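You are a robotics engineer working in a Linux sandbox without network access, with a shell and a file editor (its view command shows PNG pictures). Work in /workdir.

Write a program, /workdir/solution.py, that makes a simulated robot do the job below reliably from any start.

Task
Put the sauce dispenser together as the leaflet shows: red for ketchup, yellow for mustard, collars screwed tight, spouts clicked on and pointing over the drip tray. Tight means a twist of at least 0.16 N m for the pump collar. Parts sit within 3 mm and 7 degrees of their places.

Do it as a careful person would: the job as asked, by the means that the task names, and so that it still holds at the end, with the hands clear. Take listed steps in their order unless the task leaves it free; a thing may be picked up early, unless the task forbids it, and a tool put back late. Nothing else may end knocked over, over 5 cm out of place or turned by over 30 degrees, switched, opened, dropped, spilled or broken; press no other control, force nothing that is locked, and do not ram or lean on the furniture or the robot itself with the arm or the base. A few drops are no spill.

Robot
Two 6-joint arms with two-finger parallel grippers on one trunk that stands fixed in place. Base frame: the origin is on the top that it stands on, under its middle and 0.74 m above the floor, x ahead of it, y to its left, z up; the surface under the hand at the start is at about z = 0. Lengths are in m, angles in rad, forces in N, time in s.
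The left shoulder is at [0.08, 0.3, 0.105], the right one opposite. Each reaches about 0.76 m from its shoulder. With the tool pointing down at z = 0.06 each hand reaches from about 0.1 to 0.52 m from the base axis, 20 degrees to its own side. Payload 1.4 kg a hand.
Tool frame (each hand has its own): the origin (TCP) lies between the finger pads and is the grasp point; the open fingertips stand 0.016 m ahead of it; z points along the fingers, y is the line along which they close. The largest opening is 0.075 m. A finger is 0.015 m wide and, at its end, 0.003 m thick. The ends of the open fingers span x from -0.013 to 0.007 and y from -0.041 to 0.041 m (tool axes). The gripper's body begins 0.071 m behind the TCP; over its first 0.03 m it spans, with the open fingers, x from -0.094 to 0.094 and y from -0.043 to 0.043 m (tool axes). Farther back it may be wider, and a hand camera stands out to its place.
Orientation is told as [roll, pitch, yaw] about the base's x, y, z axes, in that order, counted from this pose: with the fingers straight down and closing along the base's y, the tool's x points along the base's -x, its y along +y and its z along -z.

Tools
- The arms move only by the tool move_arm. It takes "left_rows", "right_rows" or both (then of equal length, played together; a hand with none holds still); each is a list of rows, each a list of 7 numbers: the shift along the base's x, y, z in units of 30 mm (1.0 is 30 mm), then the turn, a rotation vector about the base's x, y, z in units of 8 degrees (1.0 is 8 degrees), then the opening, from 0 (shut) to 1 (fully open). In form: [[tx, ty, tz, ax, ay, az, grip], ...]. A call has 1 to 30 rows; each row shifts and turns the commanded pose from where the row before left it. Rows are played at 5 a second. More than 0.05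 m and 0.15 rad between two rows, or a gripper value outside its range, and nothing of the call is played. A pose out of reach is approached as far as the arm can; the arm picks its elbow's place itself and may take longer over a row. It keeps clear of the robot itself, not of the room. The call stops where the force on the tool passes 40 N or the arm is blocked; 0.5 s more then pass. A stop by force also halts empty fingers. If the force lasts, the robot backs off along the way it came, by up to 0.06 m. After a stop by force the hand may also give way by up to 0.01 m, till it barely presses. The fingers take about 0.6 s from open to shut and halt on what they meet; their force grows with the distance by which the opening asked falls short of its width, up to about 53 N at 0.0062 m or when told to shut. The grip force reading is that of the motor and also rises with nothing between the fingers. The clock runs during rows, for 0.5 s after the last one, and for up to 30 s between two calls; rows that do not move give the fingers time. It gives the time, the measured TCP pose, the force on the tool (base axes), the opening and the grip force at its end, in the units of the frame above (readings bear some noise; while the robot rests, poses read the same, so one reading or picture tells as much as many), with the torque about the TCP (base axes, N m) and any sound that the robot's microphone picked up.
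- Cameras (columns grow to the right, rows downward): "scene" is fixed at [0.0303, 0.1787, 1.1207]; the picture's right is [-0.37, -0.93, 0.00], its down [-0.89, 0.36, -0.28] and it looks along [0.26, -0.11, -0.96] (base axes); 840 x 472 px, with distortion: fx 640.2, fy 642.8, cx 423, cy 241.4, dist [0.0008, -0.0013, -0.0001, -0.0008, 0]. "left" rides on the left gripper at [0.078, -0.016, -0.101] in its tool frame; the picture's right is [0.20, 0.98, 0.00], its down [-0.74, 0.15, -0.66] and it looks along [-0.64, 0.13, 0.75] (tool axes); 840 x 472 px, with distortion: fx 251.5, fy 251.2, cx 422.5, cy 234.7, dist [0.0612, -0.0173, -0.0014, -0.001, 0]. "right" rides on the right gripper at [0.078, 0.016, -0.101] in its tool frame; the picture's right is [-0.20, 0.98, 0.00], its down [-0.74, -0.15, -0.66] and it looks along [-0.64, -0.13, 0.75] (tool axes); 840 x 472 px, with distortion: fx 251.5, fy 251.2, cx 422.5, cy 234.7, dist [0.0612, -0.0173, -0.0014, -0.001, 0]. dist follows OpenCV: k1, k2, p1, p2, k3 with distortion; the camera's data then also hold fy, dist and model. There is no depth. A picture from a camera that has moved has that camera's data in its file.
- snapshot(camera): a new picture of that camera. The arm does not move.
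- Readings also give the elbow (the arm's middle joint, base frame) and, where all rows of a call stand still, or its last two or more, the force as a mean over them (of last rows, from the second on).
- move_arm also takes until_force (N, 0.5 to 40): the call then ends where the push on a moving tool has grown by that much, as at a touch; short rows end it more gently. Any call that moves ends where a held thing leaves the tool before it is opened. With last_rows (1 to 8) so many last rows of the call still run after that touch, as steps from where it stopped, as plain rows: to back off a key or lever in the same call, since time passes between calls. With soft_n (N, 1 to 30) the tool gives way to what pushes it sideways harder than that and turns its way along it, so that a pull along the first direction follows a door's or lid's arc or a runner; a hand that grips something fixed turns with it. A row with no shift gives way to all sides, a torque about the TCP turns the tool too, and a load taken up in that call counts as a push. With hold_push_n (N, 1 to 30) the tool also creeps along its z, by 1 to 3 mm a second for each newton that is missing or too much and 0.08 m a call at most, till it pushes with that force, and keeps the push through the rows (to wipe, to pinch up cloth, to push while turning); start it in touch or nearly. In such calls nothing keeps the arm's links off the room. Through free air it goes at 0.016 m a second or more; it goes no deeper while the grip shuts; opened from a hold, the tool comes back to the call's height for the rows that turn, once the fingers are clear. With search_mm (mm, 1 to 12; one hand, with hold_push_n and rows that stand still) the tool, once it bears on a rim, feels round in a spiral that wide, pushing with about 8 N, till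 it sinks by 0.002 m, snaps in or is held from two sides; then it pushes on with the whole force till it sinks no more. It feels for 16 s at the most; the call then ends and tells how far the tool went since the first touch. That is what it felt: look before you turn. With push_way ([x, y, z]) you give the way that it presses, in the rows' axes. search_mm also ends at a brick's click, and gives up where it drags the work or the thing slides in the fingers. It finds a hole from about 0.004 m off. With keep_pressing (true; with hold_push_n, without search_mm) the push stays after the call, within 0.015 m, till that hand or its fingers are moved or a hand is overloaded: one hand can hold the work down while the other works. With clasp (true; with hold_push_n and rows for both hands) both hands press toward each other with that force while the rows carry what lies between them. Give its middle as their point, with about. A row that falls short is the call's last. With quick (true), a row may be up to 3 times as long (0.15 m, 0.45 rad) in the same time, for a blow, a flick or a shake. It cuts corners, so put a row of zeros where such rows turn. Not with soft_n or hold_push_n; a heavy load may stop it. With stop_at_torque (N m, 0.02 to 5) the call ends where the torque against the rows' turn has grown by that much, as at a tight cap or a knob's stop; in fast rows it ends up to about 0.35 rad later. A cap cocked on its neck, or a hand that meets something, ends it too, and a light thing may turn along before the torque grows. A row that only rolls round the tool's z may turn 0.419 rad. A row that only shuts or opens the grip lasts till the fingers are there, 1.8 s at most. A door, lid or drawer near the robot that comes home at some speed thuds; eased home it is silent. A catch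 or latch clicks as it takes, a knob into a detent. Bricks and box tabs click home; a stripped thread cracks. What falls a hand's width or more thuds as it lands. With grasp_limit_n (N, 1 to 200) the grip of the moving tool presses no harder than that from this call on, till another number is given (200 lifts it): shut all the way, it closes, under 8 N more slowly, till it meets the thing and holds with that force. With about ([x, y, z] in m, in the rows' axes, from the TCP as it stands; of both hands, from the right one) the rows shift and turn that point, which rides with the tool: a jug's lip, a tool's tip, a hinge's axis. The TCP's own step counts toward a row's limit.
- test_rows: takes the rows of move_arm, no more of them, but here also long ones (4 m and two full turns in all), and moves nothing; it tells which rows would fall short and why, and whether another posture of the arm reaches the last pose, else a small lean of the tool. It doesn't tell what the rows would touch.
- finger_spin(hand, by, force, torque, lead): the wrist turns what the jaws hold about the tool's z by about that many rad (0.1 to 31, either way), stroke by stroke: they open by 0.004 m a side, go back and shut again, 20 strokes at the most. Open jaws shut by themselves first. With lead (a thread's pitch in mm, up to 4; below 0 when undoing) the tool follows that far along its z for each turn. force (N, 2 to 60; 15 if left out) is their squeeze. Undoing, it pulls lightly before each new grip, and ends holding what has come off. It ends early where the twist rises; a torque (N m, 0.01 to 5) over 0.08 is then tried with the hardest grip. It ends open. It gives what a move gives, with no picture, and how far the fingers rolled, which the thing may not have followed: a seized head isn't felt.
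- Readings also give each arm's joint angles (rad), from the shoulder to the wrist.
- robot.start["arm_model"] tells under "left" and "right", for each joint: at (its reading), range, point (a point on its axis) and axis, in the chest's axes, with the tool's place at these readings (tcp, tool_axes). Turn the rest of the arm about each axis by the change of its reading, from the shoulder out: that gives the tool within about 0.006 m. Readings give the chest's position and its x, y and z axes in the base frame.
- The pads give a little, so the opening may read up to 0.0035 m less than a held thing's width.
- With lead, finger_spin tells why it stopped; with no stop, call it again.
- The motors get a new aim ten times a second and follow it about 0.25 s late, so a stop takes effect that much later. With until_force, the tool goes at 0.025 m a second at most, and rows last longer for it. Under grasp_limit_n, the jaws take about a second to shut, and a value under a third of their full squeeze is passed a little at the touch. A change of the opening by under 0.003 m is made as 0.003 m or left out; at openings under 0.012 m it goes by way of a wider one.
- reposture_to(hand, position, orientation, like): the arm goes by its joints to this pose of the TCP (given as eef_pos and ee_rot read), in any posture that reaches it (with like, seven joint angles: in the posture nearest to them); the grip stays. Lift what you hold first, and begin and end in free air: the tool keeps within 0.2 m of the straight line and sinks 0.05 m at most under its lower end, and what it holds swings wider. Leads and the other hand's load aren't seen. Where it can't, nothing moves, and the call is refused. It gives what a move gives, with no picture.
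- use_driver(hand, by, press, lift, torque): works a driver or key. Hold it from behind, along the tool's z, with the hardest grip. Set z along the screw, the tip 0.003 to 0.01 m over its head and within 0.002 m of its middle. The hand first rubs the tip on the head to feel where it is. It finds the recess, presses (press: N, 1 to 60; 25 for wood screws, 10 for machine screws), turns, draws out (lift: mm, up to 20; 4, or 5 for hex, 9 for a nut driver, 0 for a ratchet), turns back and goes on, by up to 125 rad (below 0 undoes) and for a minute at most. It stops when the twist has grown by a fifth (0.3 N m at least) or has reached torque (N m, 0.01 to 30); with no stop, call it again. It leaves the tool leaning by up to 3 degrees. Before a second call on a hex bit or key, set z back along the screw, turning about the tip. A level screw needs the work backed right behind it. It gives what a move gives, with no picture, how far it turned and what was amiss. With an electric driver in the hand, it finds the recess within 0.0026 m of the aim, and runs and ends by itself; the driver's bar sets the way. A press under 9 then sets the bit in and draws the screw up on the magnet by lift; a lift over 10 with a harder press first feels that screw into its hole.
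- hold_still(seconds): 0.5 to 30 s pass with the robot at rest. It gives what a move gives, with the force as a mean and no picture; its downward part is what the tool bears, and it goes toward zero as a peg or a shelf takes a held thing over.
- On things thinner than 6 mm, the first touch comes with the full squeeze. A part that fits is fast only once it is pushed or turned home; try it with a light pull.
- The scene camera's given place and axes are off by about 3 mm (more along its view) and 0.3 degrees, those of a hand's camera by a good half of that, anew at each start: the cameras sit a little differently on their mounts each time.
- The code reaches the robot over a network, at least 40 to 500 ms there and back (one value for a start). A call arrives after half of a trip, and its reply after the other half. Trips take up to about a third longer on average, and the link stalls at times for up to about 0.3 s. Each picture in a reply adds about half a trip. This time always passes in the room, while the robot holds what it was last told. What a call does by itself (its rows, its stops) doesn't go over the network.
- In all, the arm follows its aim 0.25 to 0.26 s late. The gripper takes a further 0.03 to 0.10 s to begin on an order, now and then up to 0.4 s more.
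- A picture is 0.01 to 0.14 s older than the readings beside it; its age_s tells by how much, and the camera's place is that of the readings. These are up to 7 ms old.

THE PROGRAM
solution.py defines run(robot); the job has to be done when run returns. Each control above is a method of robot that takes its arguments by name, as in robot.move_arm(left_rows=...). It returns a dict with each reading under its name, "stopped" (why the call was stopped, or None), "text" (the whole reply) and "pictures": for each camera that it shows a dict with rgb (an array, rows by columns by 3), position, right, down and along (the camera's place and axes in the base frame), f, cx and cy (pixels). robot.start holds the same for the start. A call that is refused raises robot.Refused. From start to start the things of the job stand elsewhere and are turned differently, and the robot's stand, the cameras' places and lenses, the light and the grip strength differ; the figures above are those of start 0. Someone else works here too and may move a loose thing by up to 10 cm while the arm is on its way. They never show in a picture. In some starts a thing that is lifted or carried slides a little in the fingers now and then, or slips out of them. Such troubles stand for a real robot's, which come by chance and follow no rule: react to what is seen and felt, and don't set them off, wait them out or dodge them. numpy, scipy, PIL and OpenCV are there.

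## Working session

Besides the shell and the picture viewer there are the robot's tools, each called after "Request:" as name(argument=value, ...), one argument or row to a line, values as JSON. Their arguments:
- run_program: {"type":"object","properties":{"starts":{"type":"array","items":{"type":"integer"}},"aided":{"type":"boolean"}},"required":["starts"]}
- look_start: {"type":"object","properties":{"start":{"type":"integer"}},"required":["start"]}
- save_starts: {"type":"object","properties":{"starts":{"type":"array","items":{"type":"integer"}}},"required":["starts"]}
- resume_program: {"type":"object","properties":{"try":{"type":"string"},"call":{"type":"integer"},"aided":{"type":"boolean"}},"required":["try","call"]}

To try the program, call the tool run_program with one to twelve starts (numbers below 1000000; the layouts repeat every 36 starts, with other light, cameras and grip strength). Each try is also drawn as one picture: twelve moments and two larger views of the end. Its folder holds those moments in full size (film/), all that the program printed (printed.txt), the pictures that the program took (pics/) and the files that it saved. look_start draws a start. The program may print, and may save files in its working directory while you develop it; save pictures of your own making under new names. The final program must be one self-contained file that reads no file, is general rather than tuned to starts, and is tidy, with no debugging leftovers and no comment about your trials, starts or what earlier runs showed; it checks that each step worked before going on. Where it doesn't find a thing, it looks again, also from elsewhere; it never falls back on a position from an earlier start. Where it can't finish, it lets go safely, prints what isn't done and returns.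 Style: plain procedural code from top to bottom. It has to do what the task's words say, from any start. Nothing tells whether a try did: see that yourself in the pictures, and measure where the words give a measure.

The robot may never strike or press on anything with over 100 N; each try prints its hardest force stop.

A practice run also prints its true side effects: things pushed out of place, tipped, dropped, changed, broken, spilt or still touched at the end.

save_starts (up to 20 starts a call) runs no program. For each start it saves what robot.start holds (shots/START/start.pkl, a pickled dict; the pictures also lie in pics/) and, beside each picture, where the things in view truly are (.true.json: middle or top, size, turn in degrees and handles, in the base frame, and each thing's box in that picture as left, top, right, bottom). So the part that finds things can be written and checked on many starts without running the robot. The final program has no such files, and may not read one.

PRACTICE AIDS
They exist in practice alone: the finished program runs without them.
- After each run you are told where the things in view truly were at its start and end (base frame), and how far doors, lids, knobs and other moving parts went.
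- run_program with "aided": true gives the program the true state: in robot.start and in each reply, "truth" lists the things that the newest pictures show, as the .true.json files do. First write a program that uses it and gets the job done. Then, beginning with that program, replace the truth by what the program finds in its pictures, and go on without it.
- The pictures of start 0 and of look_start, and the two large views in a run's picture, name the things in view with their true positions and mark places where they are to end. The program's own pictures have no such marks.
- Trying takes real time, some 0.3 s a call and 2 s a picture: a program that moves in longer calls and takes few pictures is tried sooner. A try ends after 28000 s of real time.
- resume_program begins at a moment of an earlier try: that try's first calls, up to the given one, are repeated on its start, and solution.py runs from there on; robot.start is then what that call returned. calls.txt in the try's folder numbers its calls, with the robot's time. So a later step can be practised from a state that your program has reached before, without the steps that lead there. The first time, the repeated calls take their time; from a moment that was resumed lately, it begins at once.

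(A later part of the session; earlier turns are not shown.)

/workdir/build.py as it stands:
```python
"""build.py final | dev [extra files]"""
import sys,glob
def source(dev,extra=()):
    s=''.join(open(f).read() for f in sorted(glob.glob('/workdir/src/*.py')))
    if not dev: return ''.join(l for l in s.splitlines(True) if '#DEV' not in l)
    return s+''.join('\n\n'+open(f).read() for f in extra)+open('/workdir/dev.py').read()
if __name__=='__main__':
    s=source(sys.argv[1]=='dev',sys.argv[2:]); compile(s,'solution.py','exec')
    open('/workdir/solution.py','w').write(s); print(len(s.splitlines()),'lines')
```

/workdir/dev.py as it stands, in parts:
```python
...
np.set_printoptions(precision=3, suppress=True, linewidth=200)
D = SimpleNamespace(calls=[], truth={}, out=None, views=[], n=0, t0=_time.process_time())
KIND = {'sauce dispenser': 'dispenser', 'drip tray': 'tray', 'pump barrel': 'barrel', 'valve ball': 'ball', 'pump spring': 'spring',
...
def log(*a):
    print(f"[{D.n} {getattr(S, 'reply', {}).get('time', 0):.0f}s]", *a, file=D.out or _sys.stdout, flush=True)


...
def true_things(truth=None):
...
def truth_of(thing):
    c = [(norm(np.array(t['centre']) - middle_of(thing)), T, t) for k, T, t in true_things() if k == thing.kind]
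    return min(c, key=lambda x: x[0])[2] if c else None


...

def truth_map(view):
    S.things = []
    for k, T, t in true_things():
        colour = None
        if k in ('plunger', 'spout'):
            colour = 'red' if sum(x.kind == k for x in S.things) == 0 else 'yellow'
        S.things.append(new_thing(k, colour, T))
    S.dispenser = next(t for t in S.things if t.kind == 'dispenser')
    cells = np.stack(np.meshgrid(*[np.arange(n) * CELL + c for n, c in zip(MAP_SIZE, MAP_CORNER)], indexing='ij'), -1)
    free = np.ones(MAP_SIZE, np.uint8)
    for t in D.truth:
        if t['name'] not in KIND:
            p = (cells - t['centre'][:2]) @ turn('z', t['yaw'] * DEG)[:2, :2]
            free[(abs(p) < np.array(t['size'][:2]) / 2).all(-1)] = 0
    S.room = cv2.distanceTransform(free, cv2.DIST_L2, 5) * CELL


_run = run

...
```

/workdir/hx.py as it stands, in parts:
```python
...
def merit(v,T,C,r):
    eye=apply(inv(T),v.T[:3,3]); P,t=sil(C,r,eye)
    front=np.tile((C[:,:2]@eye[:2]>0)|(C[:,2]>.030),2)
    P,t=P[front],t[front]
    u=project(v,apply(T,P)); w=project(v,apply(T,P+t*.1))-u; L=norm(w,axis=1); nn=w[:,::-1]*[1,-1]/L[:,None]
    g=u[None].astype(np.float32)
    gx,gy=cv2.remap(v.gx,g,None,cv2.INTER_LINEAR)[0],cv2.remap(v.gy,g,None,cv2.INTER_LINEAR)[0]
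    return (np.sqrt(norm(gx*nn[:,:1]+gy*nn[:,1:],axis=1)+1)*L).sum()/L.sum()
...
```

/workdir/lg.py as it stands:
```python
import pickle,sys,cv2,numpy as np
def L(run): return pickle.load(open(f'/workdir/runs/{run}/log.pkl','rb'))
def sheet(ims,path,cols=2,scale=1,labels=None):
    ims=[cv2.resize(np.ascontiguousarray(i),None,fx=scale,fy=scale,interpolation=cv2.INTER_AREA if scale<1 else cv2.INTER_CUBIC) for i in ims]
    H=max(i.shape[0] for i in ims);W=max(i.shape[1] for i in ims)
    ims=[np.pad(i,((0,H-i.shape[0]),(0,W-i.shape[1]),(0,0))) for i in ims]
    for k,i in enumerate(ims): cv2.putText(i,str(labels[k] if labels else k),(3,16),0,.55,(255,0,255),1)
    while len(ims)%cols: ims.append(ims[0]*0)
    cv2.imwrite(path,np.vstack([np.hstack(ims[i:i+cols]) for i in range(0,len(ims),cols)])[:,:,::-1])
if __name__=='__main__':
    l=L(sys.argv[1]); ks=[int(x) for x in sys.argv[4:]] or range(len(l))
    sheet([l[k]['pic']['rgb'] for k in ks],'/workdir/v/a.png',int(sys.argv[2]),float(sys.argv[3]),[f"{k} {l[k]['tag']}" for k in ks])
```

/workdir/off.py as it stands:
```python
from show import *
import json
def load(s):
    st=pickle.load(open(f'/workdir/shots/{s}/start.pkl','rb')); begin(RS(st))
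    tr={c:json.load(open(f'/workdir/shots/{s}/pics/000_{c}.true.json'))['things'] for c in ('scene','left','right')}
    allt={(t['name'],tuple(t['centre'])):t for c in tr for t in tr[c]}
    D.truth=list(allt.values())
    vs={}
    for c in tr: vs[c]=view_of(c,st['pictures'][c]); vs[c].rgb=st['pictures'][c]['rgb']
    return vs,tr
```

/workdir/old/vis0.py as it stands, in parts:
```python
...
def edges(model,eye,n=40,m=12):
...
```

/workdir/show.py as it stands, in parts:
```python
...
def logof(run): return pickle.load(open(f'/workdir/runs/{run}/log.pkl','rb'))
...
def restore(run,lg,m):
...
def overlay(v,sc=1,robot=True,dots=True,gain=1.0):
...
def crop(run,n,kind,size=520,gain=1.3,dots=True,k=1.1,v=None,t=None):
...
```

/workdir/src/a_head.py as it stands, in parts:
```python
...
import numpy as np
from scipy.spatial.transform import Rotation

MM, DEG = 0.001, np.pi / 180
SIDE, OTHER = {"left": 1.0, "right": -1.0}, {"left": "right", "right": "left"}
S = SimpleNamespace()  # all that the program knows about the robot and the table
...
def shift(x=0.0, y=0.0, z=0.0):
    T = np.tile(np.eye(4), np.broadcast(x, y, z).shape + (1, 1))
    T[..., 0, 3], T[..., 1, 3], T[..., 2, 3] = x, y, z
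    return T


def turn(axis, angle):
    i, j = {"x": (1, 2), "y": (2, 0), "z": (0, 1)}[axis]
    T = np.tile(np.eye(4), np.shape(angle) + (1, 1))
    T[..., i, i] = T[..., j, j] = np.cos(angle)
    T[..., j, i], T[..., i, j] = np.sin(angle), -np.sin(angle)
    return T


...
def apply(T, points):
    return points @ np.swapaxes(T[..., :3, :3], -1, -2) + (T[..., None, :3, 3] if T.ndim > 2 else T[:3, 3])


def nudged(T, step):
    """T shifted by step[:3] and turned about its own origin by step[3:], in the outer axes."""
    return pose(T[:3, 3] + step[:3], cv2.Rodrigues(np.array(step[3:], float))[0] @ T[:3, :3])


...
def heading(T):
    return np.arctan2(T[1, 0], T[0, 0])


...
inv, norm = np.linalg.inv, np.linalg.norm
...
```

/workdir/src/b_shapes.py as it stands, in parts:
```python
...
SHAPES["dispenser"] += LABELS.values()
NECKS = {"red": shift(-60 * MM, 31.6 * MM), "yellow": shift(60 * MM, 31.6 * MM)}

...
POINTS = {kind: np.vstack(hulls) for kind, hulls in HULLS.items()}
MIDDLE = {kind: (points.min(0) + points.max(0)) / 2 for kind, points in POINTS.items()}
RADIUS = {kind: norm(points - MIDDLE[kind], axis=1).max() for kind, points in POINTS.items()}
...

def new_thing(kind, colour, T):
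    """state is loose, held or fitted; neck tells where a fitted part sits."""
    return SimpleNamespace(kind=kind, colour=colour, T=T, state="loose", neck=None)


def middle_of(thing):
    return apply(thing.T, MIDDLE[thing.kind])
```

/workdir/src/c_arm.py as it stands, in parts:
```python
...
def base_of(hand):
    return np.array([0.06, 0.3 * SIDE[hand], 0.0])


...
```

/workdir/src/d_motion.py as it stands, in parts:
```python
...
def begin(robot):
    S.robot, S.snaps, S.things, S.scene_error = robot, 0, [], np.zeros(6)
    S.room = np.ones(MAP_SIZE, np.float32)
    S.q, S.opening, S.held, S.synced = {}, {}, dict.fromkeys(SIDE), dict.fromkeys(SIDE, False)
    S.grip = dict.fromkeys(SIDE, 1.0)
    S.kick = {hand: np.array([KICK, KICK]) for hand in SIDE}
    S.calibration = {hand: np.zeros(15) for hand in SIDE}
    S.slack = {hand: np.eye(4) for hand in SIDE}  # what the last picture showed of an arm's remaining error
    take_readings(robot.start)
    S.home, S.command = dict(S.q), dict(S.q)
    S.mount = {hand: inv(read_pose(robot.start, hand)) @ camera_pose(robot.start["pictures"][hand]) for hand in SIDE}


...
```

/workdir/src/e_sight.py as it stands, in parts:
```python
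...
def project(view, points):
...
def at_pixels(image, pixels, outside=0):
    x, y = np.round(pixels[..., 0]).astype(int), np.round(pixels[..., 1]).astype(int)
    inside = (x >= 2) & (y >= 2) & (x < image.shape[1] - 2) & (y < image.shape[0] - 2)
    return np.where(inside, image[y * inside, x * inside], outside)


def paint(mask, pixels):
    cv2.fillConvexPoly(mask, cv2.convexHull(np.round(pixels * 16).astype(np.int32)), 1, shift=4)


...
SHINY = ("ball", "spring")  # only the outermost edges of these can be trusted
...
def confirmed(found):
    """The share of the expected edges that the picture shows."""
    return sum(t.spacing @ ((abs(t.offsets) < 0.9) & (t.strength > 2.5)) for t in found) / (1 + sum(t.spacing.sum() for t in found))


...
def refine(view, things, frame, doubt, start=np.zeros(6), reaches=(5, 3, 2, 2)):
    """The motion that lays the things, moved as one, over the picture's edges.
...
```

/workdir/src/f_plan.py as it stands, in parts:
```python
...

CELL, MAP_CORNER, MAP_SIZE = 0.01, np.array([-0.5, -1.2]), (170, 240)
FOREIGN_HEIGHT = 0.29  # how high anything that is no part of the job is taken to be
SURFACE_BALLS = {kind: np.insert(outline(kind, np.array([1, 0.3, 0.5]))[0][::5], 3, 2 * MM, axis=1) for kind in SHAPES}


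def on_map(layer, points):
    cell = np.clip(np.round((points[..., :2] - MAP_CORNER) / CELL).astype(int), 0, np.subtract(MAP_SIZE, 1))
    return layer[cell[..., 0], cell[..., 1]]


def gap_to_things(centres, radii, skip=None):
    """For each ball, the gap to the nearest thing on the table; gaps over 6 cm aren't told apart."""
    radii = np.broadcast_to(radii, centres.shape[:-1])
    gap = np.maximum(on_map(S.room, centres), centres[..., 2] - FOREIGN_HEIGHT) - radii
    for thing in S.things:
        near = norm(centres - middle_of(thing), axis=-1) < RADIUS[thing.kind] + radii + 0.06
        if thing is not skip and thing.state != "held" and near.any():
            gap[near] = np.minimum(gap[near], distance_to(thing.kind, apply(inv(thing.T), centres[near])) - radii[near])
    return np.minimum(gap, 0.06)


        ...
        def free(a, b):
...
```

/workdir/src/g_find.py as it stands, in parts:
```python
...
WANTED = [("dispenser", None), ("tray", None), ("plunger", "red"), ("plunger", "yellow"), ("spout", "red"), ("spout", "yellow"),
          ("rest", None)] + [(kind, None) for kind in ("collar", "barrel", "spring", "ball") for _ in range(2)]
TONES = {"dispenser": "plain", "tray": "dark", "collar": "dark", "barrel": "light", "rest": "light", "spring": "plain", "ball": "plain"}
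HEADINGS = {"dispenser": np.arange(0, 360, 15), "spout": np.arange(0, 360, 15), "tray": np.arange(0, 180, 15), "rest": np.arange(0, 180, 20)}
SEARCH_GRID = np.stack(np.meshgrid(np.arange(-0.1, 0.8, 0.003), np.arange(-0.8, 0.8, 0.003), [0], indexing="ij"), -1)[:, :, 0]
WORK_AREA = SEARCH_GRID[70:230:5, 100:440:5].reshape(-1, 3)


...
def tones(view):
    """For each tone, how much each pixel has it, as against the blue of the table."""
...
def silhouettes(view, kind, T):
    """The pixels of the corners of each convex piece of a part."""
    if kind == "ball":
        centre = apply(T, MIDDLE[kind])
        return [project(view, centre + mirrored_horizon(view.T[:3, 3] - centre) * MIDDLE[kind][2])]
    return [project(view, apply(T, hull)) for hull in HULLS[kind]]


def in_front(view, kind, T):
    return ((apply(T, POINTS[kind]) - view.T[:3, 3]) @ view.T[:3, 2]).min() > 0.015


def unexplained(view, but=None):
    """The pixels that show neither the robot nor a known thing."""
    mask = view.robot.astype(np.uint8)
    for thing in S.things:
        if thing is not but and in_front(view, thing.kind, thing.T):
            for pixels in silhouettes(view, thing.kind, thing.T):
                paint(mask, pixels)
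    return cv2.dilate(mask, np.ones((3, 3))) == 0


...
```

```bash
cd /workdir && for r in 012_start21 013_start21; do python3 show.py $r | tr ' ' '\n' | awk -F: '{if($2!=p){printf "%s ",$0}; p=$2}'; echo; done; grep -n "PLAN" runs/012_start21/dbg.txt runs/013_start21/dbg.txt | cut -c1-120
```

```text
30:pre 33:at 37:lifted 39:high 41:hover 75:down 79:left 82:pre 84:at 88:lifted 90:high 92:hover 111:down 119:left 123:pre 125:at 130:lifted 132:high 134:hover 159:down 162:hover 196:down 199:hover 226:down 229:hover 240:down 243:hover 259:down 262:hover 272:down 275:hover 289:down 292:hover 306:down 309:hover 334:down 337:hover 349:down 352:hover 364:down 367:hover 375:down 378:hover 384:down 391:left 394:pre 396:at 404:lifted 406:high 408:hover 413:left 416:pre 419:at 424:lifted 426:high 428:hover 433:left 437:pre 440:at 449:lifted 451:high 453:hover 461:down 465:left 469:pre 471:at 476:lifted 478:high 480:hover 491:down 494:hover 503:down 506:hover 519:down 522:hover 535:down 538:hover 557:down 560:hover 569:down 572:hover 606:down 609:hover 626:down 629:hover 644:down 647:hover 664:down 667:hover 684:down 687:hover 698:down 701:hover 712:down 716:left 720:pre 722:at 731:lifted 
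440:pre 442:at 446:lifted 448:high 450:hover 456:down 458:lowered 461:left 464:pre 466:at 470:lifted 472:high 474:hover 483:down 485:searched 489:hover 498:down 500:searched 504:hover 517:down 519:searched 523:hover 540:down 542:searched 546:hover 559:down 561:searched 565:hover 572:down 574:searched 578:hover 591:down 593:searched 597:hover 604:down 606:searched 610:hover 617:down 619:lowered 622:left 625:pre 627:at 634:lifted 636:high 638:hover 643:down 647:lowered 650:left 653:pre 656:at 661:lifted 663:high 665:hover 692:down 694:hover 701:down 703:hover 722:down 724:searched 727:hover 750:down 752:searched 756:hover 761:down 764:hover 771:down 774:hover 783:down 786:hover 793:down 796:hover 821:down 825:lowered 828:left 
runs/012_start21/dbg.txt:2:[27 47s] PLAN tray left 1.69 tilt 0.0 [-0.955  0.305  1.858  1.012 -0.017 -0.626]
runs/012_start21/dbg.txt:31:[79 100s] PLAN barrel left 0.95 tilt 23.96841327095578 [-0.514  0.052  1.773  0.927 -0.033 -
runs/012_start21/dbg.txt:58:[119 142s] PLAN barrel right 1.17 tilt 24.227802097803725 [ 0.846  0.298  1.463  0.887 -0.02
runs/012_start21/dbg.txt:192:[391 365s] PLAN ball right 1.9 tilt 35.405383284243655 [0.995 0.508 1.16  0.782 0.023 0.009
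runs/012_start21/dbg.txt:206:[413 392s] PLAN ball right 1.56 tilt 23.925168485451906 [ 0.845  0.304  1.374  0.976 -0.027
runs/012_start21/dbg.txt:221:[433 416s] PLAN spring left 1.05 tilt 24.20019560047636 [-0.518  0.049  1.703  0.996 -0.016
runs/012_start21/dbg.txt:238:[465 455s] PLAN spring left 1.28 tilt 23.55105331704891 [-0.774  0.342  1.354  1.062 -0.019
runs/012_start21/dbg.txt:354:[716 664s] PLAN plunger right 1.27 tilt 35.13453219191174 [0.99  0.529 1.041 0.885 0.029 0.
runs/013_start21/dbg.txt:1:[434 418s] PLAN spring left 1.04 tilt 24.20019560047636 [-0.518  0.049  1.703  0.996 -0.016 -
runs/013_start21/dbg.txt:14:[461 449s] PLAN spring left 1.26 tilt 24.472298311703014 [-0.773  0.323  1.383  1.036 -0.021
runs/013_start21/dbg.txt:59:[622 711s] PLAN plunger left 1.35 tilt 35.40645063405909 [-0.507 -0.125  1.864  0.812 -0.035
runs/013_start21/dbg.txt:77:[650 743s] PLAN plunger left 1.43 tilt 23.917910921651902 [-0.767  0.349  1.267  1.135 -0.03
```

```bash
cd /workdir && cat > t.py <<'E'
from show import *
ims=[];labs=[]
for run,ns in (('012_start21',[394,396,404,406,408,416,419,424,428,437,440,449,451,453,469,471,476,478,480,494]),):
    lg=logof(run)
    for n in ns:
        m=[m for m in lg['views'] if m['n']==n][-1]; v=restore(run,lg,m); D.truth=m['truth']
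        kind='ball' if n<430 else 'spring'
        t=min((t for t in S.things if t.kind==kind),key=lambda t:norm(middle_of(t)-apply(v.T,np.array([0,0,.13]))))
        t.T=shift(*(middle_of(t)-MIDDLE[kind]))if kind=='ball' else t.T
        was=t.T.copy(); res=[]
        for d in ([0,0,0],[2,0,0],[0,2,0],[-2,-2,0]):
            t.T=shift(*np.array(d)*MM)@was
            mo,ma=refine(v,[t],shift(*middle_of(t)),[3,3,1.5,.5,.5,.01],reaches=(8,5,3,2,2)); t.T=mo@t.T; res.append(middle_of(t))
        res=np.array(res); e=(res.mean(0)-truth_of(t)['centre'])/MM
        ray=middle_of(t)-v.T[:3,3]; ray/=norm(ray)
        print(n,m['tag'],kind,round(ma,2),'err',e.round(1),'along',round(e@ray,1),'spread',(res.std(0)/MM).round(1),'disp',((middle_of(S.dispenser)-truth_of(S.dispenser)['centre'])/MM).round(1) if m['tag'] in('hover','high') else '')
        ims.append(crop(run,n,kind,size=260,v=v,t=t,k=1.5)); labs.append(f"{n} {m['tag']}")
sheet(ims,'/workdir/v/a.png',5,1,labs)
E
python3 t.py
```

```text
394 pre ball 0.64 err [-0.9  1.1 -0.7] along 0.2 spread [0.4 0.2 0.4] disp 
396 at ball 0.54 err [-1.8  1.2 -0.2] along -0.7 spread [0.8 0.2 0.5] disp 
404 lifted ball 0.35 err [-1.   1.7  0.3] along -0.6 spread [0.6 0.5 0.2] disp 
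406 high ball 0.79 err [-0.5 -3.1  1.5] along -3.1 spread [0.5 2.2 0.5] disp [-0.1  0.9  2.4]
408 hover ball 0.81 err [ 0.3 -3.6  1.7] along -3.1 spread [0.5 0.7 0.4] disp [-0.5  1.   2.1]
416 pre ball 0.67 err [-2.1  1.1 -1.6] along 0.0 spread [0.2 0.  0.3] disp 
419 at ball 0.75 err [-2.5  2.  -1.3] along -0.6 spread [1.1 0.3 0.2] disp 
424 lifted ball 0.64 err [-3.7  0.6  0.3] along -2.7 spread [0.5 0.4 0.8] disp 
428 hover ball 0.73 err [-1.6 -2.7  3.4] along -4.4 spread [1.7 0.6 0.5] disp [1.  0.2 1. ]
437 pre spring 0.74 err [ 0.4 -0.2  0.5] along -0.1 spread [0.1 0.  0.1] disp 
440 at spring 0.64 err [-0.2  0.4  0.7] along -0.5 spread [0.1 0.  0.1] disp 
449 lifted spring 0.71 err [0.6 0.2 0.4] along 0.3 spread [0.2 0.  0.2] disp 
451 high spring 0.68 err [ 0.6 -0.2 -0.9] along 1.0 spread [0.1 0.  0. ] disp [ 0.3  0.7 -0.3]
453 hover spring 0.76 err [-3.7  0.9  0.8] along -3.6 spread [0. 0. 0.] disp [-0.4  0.4 -0.1]
469 pre spring 0.8 err [-1.  -1.1 -2. ] along 1.0 spread [0.1 0.  0.1] disp 
471 at spring 0.71 err [-0.9 -2.3 -2.6] along 1.6 spread [0.1 0.  0. ] disp 
476 lifted spring 0.72 err [ 0.4 -1.  -2.8] along 2.2 spread [0. 0. 0.] disp 
478 high spring 0.79 err [ 1.8 -1.  -0.6] along 2.1 spread [0. 0. 0.] disp [-0.  -0.7  0.2]
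480 hover spring 0.8 err [ 0.6 -0.5 -0.7] along 1.0 spread [0. 0. 0.] disp [-0.3 -0.8  0.2]
494 hover spring 0.74 err [-2.5  1.5  1.4] along -3.2 spread [0. 0. 0.] disp [-0.4 -0.8  0.3]
```

View /workdir/v/a.png

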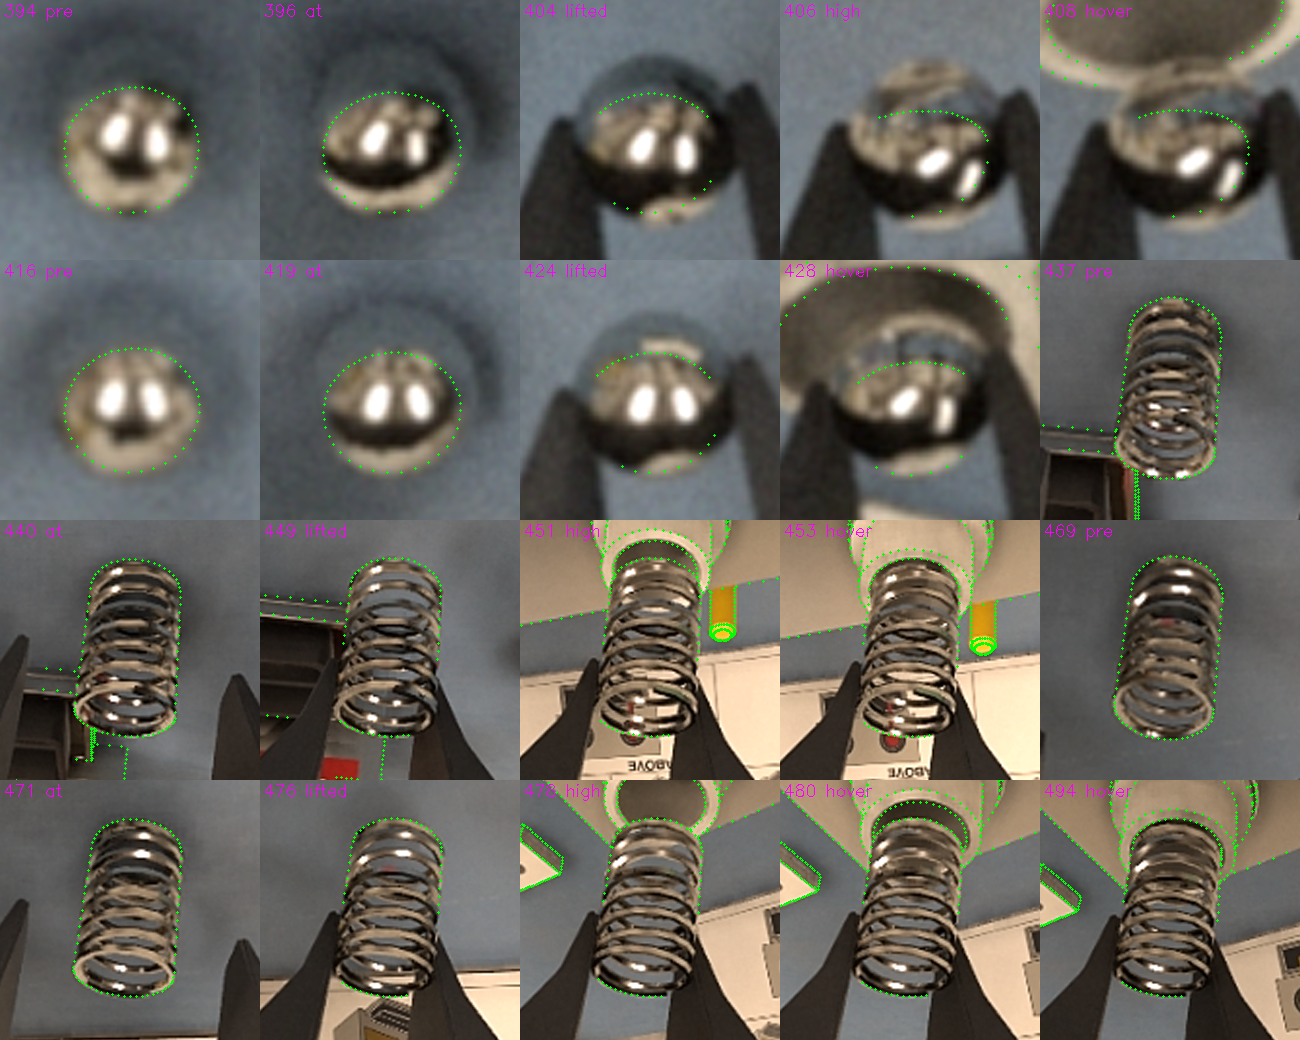

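```bash
cd /workdir && mkdir -p old/src1 && cp src/* old/src1/ && python3 - <<'E'
import re
p='src/g_find.py'; s=open(p).read()
head=s[:s.index('def unexplained')]
head=head.replace('''HEADINGS = {"dispenser": np.arange(0, 360, 15), "spout": np.arange(0, 360, 15), "tray": np.arange(0, 180, 15), "rest": np.arange(0, 180, 20)}
''','''HEADINGS = {"dispenser": np.arange(0, 360, 20), "spout": np.arange(0, 360, 8), "tray": np.arange(0, 180, 12), "rest": np.arange(0, 180, 20)}
''').replace('''SEARCH_GRID = np.stack(np.meshgrid(np.arange(-0.1, 0.8, 0.003), np.arange(-0.8, 0.8, 0.003), [0], indexing="ij"), -1)[:, :, 0]
WORK_AREA = SEARCH_GRID[70:230:5, 100:440:5].reshape(-1, 3)
''','''GRID_STEP = 4 * MM
SEARCH_GRID = np.stack(np.meshgrid(np.arange(-0.16, 0.92, GRID_STEP), np.arange(-0.85, 0.85, GRID_STEP), [0], indexing="ij"), -1)[:, :, 0]
IN_REACH = np.minimum(*[norm(SEARCH_GRID - base_of(hand), axis=2) for hand in SIDE]) < 0.85
WORK_AREA = SEARCH_GRID[70:190:4, 90:340:4].reshape(-1, 3)
''')
new='''def mask_known(views, but=None):
    """Marks as free the pixels that show neither the robot nor a known thing."""
    for view in views:
        mask = view.robot.astype(np.uint8)
        for thing in S.things:
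            if thing is not but and in_front(view, thing.kind, thing.T):
                for pixels in silhouettes(view, thing.kind, thing.T):
                    paint(mask, pixels)
        view.free = cv2.dilate(mask, np.ones((3, 3))) == 0


def likeness(view, thing, T):
    """How well the thing's silhouette at T, in its tone, stands out from the table; and how much of it is in sight."""
    if not in_front(view, thing.kind, T):
        return 0.0, 0.0
    pieces = silhouettes(view, thing.kind, T)
    pixels = np.vstack(pieces)
    rim = int(np.clip(4 * MM * view.f[0] / norm(T[:3, 3] - view.T[:3, 3]), 2, 6))
    low, high = pixels.min(0).astype(int) - rim - 2, pixels.max(0).astype(int) + rim + 3
    (x0, y0), (x1, y1) = np.maximum(low, 0), np.minimum(high, view.free.shape[::-1])
    if min(x1 - x0, y1 - y0) < 3 or (high - low).max() > 1200:
        return 0.0, 0.0
    mask = np.zeros((high - low)[::-1], np.uint8)
    for piece in pieces:
        paint(mask, piece - low)
    window, inner = np.s_[y0:y1, x0:x1], np.s_[y0 - low[1]:y1 - low[1], x0 - low[0]:x1 - low[0]]
    inside = (mask[inner] > 0) & view.free[window]
    around = (cv2.dilate(mask, np.ones((2 * rim + 1,) * 2)) > mask)[inner] & view.free[window]
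    if min(inside.sum(), around.sum()) < 12:
        return 0.0, 0.0
    tone, other = tones(view)[thing.colour or TONES[thing.kind]][window], tones(view)["other"][window]
    return tone[inside].mean() - (0.6 * tone[around] + 0.4 * other[around]).mean(), inside.sum() / mask.sum()


def evidence(views, thing, T):
    """The likeness over all pictures, and how much of the thing they show in all."""
    scores, shares = np.array([likeness(view, thing, T) for view in views]).T
    return scores @ shares / (shares.sum() + 0.25), shares.sum()


def climb(views, thing, T):
    """Shifts and turns the pose on the table till the silhouette fits best."""
    ways = np.diag([1, 1, 0, 0, 0, 1 / RADIUS[thing.kind]])[[0, 1, 5] if thing.kind in HEADINGS else [0, 1]]
    best = evidence(views, thing, T)[0]
    for size in np.array([16, 8, 4, 2, 1]) * MM:
        for _ in range(8 if size < RADIUS[thing.kind] / 2 else 0):
            trials = [nudged(T, way * size) for way in np.vstack([ways, -ways])]
            merits = [evidence(views, thing, trial)[0] for trial in trials]
            if max(merits) <= best:
                break
            best, T = max(merits), trials[np.argmax(merits)]
    return T


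def blobs(views, thing):
    """Places on the table where patches of the thing's tone and about its size show."""
    height = 0.09 if thing.kind == "dispenser" else MIDDLE[thing.kind][2]
    sums = 0
    for view in views:
        layers = np.dstack([tones(view)[thing.colour or TONES[thing.kind]], tones(view)["other"], np.ones_like(view.free)])
        pixels = project(view, SEARCH_GRID + [0, 0, height]).astype(np.float32)
        sums = sums + cv2.remap(layers * view.free[..., None], pixels, None, cv2.INTER_LINEAR)
    tone, other = np.moveaxis(sums[..., :2] / np.maximum(sums[..., 2:], 1), -1, 0)
    size = 0.3 * np.ptp(POINTS[thing.kind][:, :2], axis=0).min() / GRID_STEP
    response = cv2.GaussianBlur(tone, (0, 0), size) - 0.7 * cv2.GaussianBlur(other, (0, 0), 2.5 * size)
    peaks = (response == cv2.dilate(response, np.ones((2 * int(size) + 3,) * 2))) & (response > 0.08) & IN_REACH
    places = SEARCH_GRID[peaks][np.argsort(-response[peaks])]
    return [p for p in places if all(kind != thing.kind or norm(p - ghost) > 0.025 for kind, ghost in S.ghosts)][:8]


def fit_standing(view, thing, lift=0.01):
    """Fits a thing that stands on the table to the picture's edges. Gives the share confirmed."""
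    doubt = [5, 5, lift, 0.01, 0.01, 5 if thing.kind in HEADINGS else 0.01]
    motion, match = refine(view, [thing], shift(*thing.T[:3, 3]), doubt, reaches=(5, 3, 2, 2) if view.camera == "scene" else (8, 5, 3, 2, 2))
    thing.T = motion @ thing.T
    return match


def sightings(views, thing):
    """Poses at which the pictures may show the thing standing on the table, each with its merit."""
    for place in blobs(views, thing):
        poses = shift(*place) @ turn("z", HEADINGS.get(thing.kind, np.zeros(1)) * DEG)
        merits = np.array([evidence(views, thing, T)[0] for T in poses])
        peaks = np.flatnonzero((merits >= np.roll(merits, 1)) & (merits >= np.roll(merits, -1)) & (merits > 0.1))
        found = [climb(views, thing, poses[k]) for k in peaks[np.argsort(-merits[peaks])][:2]]
        if thing.kind == "dispenser":
            found += [climb(views, thing, T @ shift(y=MIDDLE["dispenser"][1] + 0.03) @ turn("z", np.pi)) for T in found]
        for thing.T in found:
            match = 0.6
            if thing.kind not in SHINY:
                match = fit_standing(max(views, key=lambda view: likeness(view, thing, thing.T)[1] * view.f[0] / norm(view.T[:3, 3] - thing.T[:3, 3])), thing)
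            score = evidence(views, thing, thing.T)[0]
            D.cands.append((thing.kind, thing.colour, score, match, thing.T))  #DEV
            if score > 0.25 and match > 0.4:
                yield score + match, thing.T


def lose(thing):
    S.things = [other for other in S.things if other is not thing]
    S.missing.append(thing)
    thing.state = "loose"


def loose(kind=None):
    return [thing for thing in S.things if thing.state == "loose" and kind in (None, thing.kind)]


def update_map(views):
    """Forgets loose things that the pictures contradict, and looks in them for all that is missing."""
    for thing in loose():
        mask_known(views, thing)
        score, seen = evidence(views, thing, thing.T)
        if seen > 0.6 and score < 0.2 and thing.T[2, 3] < 3 * MM:
            log("  lost", thing.kind, thing.colour, round(score, 2), round(seen, 2), thing.T[:2, 3])  #DEV
            lose(thing)
    wanted, S.missing = sorted(S.missing, key=lambda thing: WANTED.index((thing.kind, thing.colour))), []
    for thing in wanted:
        mask_known(views)
        found = list(sightings(views, thing))
        if found:
            thing.T = max(found, key=lambda sighting: sighting[0])[1]
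            D.found(thing, found)  #DEV
        (S.things if found else S.missing).append(thing)
    for thing in S.things:
        if thing.state == "fitted":
            thing.T = S.dispenser.T @ thing.seat


def map_room(views):
    """Maps what else stands on the table: all that no picture sees the table through."""
    voxels = np.stack(np.indices(MAP_SIZE), -1) * CELL + MAP_CORNER
    hidden, seen = voxels[..., 0] > 0.08, np.zeros(MAP_SIZE, bool)
    mask_known(views)
    for view in views:
        table = cv2.erode((tones(view)["other"] < 0.4).astype(np.uint8), np.ones((3, 3)))
        shows = at_pixels(view.free * (1 + table), project(view, voxels[hidden]))
        seen[hidden] |= shows == 1
        hidden[hidden] = shows < 2
    filled = np.logical_and.accumulate(hidden, axis=2) & seen
    filled = ndimage.binary_opening(filled, np.ones((3, 3, 3)))
    S.room = ndimage.distance_transform_edt(~filled) * CELL if filled.any() else np.ones(MAP_SIZE)
'''
open(p,'w').write(head+new)

p='src/f_plan.py'; s=open(p).read()
s=s.replace('''CELL, MAP_CORNER, MAP_SIZE = 0.01, np.array([-0.5, -1.2]), (170, 240)
FOREIGN_HEIGHT = 0.29  # how high anything that is no part of the job is taken to be
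''','''CELL, MAP_CORNER, MAP_SIZE = 0.01, np.array([0, -0.9, 0.005]), (100, 180, 36)
''').replace('''def on_map(layer, points):
    cell = np.clip(np.round((points[..., :2] - MAP_CORNER) / CELL).astype(int), 0, np.subtract(MAP_SIZE, 1))
    return layer[cell[..., 0], cell[..., 1]]


''','').replace('''    gap = np.maximum(on_map(S.room, centres), centres[..., 2] - FOREIGN_HEIGHT) - radii
''','''    cells = np.clip(np.round((centres - MAP_CORNER) / CELL).astype(int), 0, np.subtract(MAP_SIZE, 1))
    gap = S.room[tuple(np.moveaxis(cells, -1, 0))] + norm(centres - MAP_CORNER - cells * CELL, axis=-1) - CELL - radii
''')
open(p,'w').write(s)

p='src/a_head.py'; s=open(p).read()
s=s.replace('from scipy.spatial','from scipy import ndimage\nfrom scipy.spatial'); open(p,'w').write(s)
p='src/b_shapes.py'; s=open(p).read()
s=s.replace('''def new_thing(kind, colour, T):
    """state is loose, held or fitted; neck tells where a fitted part sits."""
    return SimpleNamespace(kind=kind, colour=colour, T=T, state="loose", neck=None)''','''def new_thing(kind, colour):
    """state is loose, held or fitted; a fitted part has a place, and a seat in the dispenser's frame."""
    return SimpleNamespace(kind=kind, colour=colour, T=np.eye(4), state="loose", place=None)''')
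s=s.replace('''NECKS = {"red": shift(-60 * MM, 31.6 * MM), "yellow": shift(60 * MM, 31.6 * MM)}''','''PLACES = {"front": shift(0, -51.5 * MM), "red": shift(-60 * MM, 31.6 * MM), "yellow": shift(60 * MM, 31.6 * MM)}''')
open(p,'w').write(s)
p='src/d_motion.py'; s=open(p).read()
s=s.replace('''    S.robot, S.snaps, S.things, S.scene_error = robot, 0, [], np.zeros(6)
    S.room = np.ones(MAP_SIZE, np.float32)
''','''    S.robot, S.snaps, S.scene_error, S.room = robot, 0, np.zeros(6), np.ones(MAP_SIZE)
    S.things, S.missing, S.ghosts = [], [new_thing(*wanted) for wanted in WANTED], []
    S.dispenser = S.missing[0]
''')
open(p,'w').write(s)
p='dev.py'; s=open(p).read()
s=s.replace("D = SimpleNamespace(calls=[],","D = SimpleNamespace(cands=[], found=lambda t, f: log('  found', t.kind, t.colour, np.round(sorted([x[0] for x in f])[::-1][:4], 2), t.T[:2, 3], 'err', terr(t)), calls=[],")
a=s.index('def truth_map'); b=s.index('_run = run')
s=s[:a]+'''def terr(thing):
    t = truth_of(thing)
    if not t:
        return None
    e = (middle_of(thing) - t['centre']) / MM
    if thing.kind in HEADINGS:
        period = 360 if thing.kind in ('spout', 'dispenser') else 180
        e = np.r_[e, (heading(thing.T) / DEG - t['yaw'] + period / 2) % period - period / 2]
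    return e.round(1)


'''+s[b:]
open(p,'w').write(s)
E
cat > exp.py.tmp <<'E'
def run(robot): pass
E
cp exp.py old/exp_015.py; mv exp.py.tmp exp.py
cat > t1.py <<'E'
from off import *
import time
res={}; t0=time.time()
D.found=lambda t,f:0
for s in [int(a) for a in sys.argv[1:]] or range(36):
    vs,tr=load(s); v=vs['scene']; out=[]; D.cands=[]
    D.truth=tr['scene']; tt=true_things()
    update_map([v])
    for t in S.things:
        e=terr(t); ok=e is not None and norm(e[:2])<16 and (len(e)<4 or abs(e[3])<8)
        mask_known([v],t); sc,sh=evidence([v],t,t.T)
        res.setdefault(t.kind,[]).append((ok,sc))
        if not ok: out.append(f"F:{t.kind[:4]}{sc:.2f}/{sh:.1f}"+(f"y{e[3]:.0f}" if e is not None and len(e)>3 and norm(e[:2])<60 else ''))
    for k,T,x in tt:
        if not any(t.kind==k and norm(t.T[:2,3]-T[:2,3])<.016 for t in S.things):
            mask_known([v]); sh=likeness(v,new_thing(k,'red' if k in('plunger','spout') else None),T)[1]
            if sh>.45: out.append(f"M:{k[:4]}{sh:.1f}")
    if out: print(s,*out,end=' | ',flush=True)
print('\n',time.time()-t0)
for k,r in res.items():
    r=np.array(r); g=r[:,0]>0; print(k,g.sum(),np.percentile(r[g,1],[0,10,50]).round(2),end='; ')
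E
python3 t1.py
```

```text
0 F:tray0.29/0.4 F:spri0.31/1.0 F:spri0.28/0.6 M:spri1.0 M:ball1.0 M:spri1.0 | 1 F:rest0.57/0.6 F:spri0.35/0.7 F:ball0.39/0.9 F:ball0.33/0.9 M:ball1.0 M:spri1.0 M:ball1.0 | 2 F:disp0.48/0.7y90 F:rest0.68/1.0 F:spri0.41/0.9 F:ball0.32/1.0 M:ball1.0 | 3 F:disp0.29/1.0 F:tray0.29/0.7 F:spou0.56/0.7y23 F:spou0.33/0.3 F:rest0.44/1.0y0 F:spri0.59/0.5 M:tray0.7 | 4 F:plun0.27/0.7 F:spou0.28/0.2 F:ball0.42/0.9 M:ball1.0 | 5 F:tray0.44/0.3 F:coll0.41/0.4 F:spri0.33/1.0 F:spri0.31/1.0 M:barr1.0 M:spri1.0 | 6 F:tray0.52/0.4 F:coll0.32/0.2 F:spri0.32/0.9 F:ball0.42/0.9 F:ball0.41/0.9 M:ball1.0 M:ball1.0 M:spri1.0 | 7 F:disp0.33/0.6y179 F:coll0.37/0.9 F:spri0.40/0.9 F:ball0.35/1.0 M:spri0.9 M:plun1.0 M:barr1.0 | 8 F:tray0.38/1.0y-1 F:plun0.28/1.0 F:spri0.37/1.0 F:ball0.39/1.0 F:ball0.32/0.8 M:barr1.0 M:ball1.0 M:spri1.0 M:ball1.0 | 9 F:disp0.47/1.0y-89 F:spou0.27/0.2y-12 F:rest0.42/0.6y1 F:spri0.47/0.6 F:ball0.40/1.0 M:barr1.0 M:ball1.0 M:spri1.0 | 10 M:plun0.7 | 11 F:tray0.42/0.6y-0 F:spri0.29/0.8 F:ball0.40/1.0 F:ball0.30/1.0 M:ball1.0 M:spri0.6 M:ball1.0 M:plun0.8 | 12 F:tray0.51/0.8 F:spri0.40/0.4 F:ball0.38/1.0 F:ball0.28/1.0 M:ball1.0 M:barr1.0 M:ball1.0 | 13 F:disp0.49/0.6y-33 F:tray0.32/1.0y-0 F:spri0.35/1.0 F:ball0.50/0.9 F:ball0.37/0.9 M:ball1.0 M:ball1.0 | 14 F:spri0.34/0.8 F:ball0.35/1.0 M:barr1.0 M:spri0.8 | 15 F:barr0.28/1.0 F:spri0.51/0.6 F:ball0.44/1.0 F:ball0.38/0.8 M:ball1.0 M:spri1.0 | 16 F:tray0.28/0.9 F:plun0.28/1.0 F:barr0.31/0.7 F:spri0.43/0.7 F:ball0.45/1.0 F:ball0.32/1.0 M:tray0.5 M:barr1.0 M:ball1.0 M:spri0.6 M:ball1.0 M:spou0.5 | 17 F:barr0.27/1.0 F:spri0.33/1.0 F:ball0.51/0.9 F:ball0.35/0.8 M:ball1.0 M:barr1.0 M:ball1.0 | 18 F:spou0.42/0.7y36 F:spri0.32/1.0 F:spri0.40/0.6 F:ball0.37/1.0 M:ball1.0 M:spri1.0 M:spri1.0 | 19 F:tray0.28/0.9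 F:ball0.53/0.8 | 20 F:tray0.36/0.6 F:barr0.27/1.0 F:ball0.40/1.0 F:ball0.33/1.0 M:tray0.7 M:ball0.6 M:ball0.9 | 21 F:tray0.38/0.8 F:spou0.40/0.4y-25 F:rest0.58/0.8y-0 F:coll0.26/0.2 F:spri0.43/0.8 M:barr1.0 M:spri1.0 | 22 F:rest0.32/1.0 F:spri0.46/0.5 F:spri0.31/1.0 F:ball0.29/0.9 M:spri1.0 | 23 F:tray0.31/0.2y9 F:spou0.49/0.6y-9 F:rest0.29/0.7 F:spri0.58/0.5 F:spri0.31/1.0 F:ball0.36/0.9 F:ball0.34/0.7 M:ball1.0 M:spri1.0 | 24 F:tray0.37/0.8y-0 F:spou0.45/0.7y96 F:spri0.32/1.0 F:ball0.38/1.0 M:spri0.6 M:ball1.0 | 25 F:tray0.56/0.9y-0 F:spou0.36/0.5 F:spri0.55/0.4 F:spri0.51/0.5 F:ball0.45/1.0 M:ball1.0 M:barr1.0 M:spri0.6 | 26 F:tray0.51/0.7 F:spou0.34/0.8y54 F:barr0.31/0.6 F:spri0.50/0.7 F:ball0.40/1.0 F:ball0.35/1.0 M:ball1.0 M:spri0.6 M:ball1.0 | 27 F:disp0.31/1.0 F:coll0.32/0.3 F:barr0.28/1.0 F:spri0.48/0.4 F:spri0.34/1.0 F:ball0.39/0.9 F:ball0.29/0.9 M:disp1.0 M:barr0.5 M:ball1.0 M:spri1.0 M:barr1.0 M:ball1.0 M:spri1.0 | 28 F:disp0.34/1.0 F:tray0.34/0.8 F:spri0.37/1.0 F:ball0.36/1.0 F:ball0.34/1.0 M:disp1.0 M:ball1.0 M:spri0.7 M:ball1.0 | 29 F:tray0.56/1.0y-0 F:spri0.48/0.7 F:ball0.33/0.9 F:ball0.33/1.0 M:spri0.6 M:ball1.0 | 30 F:rest0.35/1.0 F:spri0.29/0.8 F:ball0.40/1.0 F:ball0.28/0.9 M:ball1.0 M:ball1.0 M:spri0.7 | 31 F:tray0.42/0.6y1 F:barr0.27/1.0 | 32 F:tray0.33/0.4 F:spri0.34/1.0 M:tray0.9 | 33 F:disp0.39/0.5 F:tray0.39/1.0y2 F:ball0.35/1.0 M:disp1.0 M:barr1.0 M:ball1.0 M:barr1.0 M:ball1.0 | 34 F:tray0.38/1.0 F:barr0.30/1.0 F:spri0.33/1.0 F:ball0.44/1.0 F:ball0.34/1.0 M:ball1.0 M:spri0.8 M:ball1.0 | 35 F:spri0.47/0.5 F:ball0.28/1.0 M:barr1.0 M:spri0.6 M:ball1.0 | 
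 109.95041084289551
dispenser 28 [0.54 0.56 0.65]; tray 13 [0.52 0.57 0.61]; plunger 55 [0.26 0.38 0.47]; spout 50 [0.29 0.4  0.47]; rest 28 [0.39 0.55 0.67]; collar 54 [0.27 0.52 0.62]; barrel 39 [0.42 0.49 0.55]; spring 35 [0.38 0.45 0.54]; ball 23 [0.46 0.52 0.64]; 
```

```bash
cd /workdir && cat > t2.py <<'E'
from off import *
D.found=lambda t,f:0
ims=[]
for s in [int(a) for a in sys.argv[1:]]:
    vs,tr=load(s); v=vs['scene']; D.truth=tr['scene']; update_map([v]); tn=tones(v)
    ims+=[overlay(v,1),(np.dstack([tn['light'],tn['plain'],tn['dark']])*255*~v.robot[...,None]).astype(np.uint8)]
sheet(ims,'/workdir/v/a.png',2,1)
E
python3 t2.py 5 27 33
```

```text
(no output)
```

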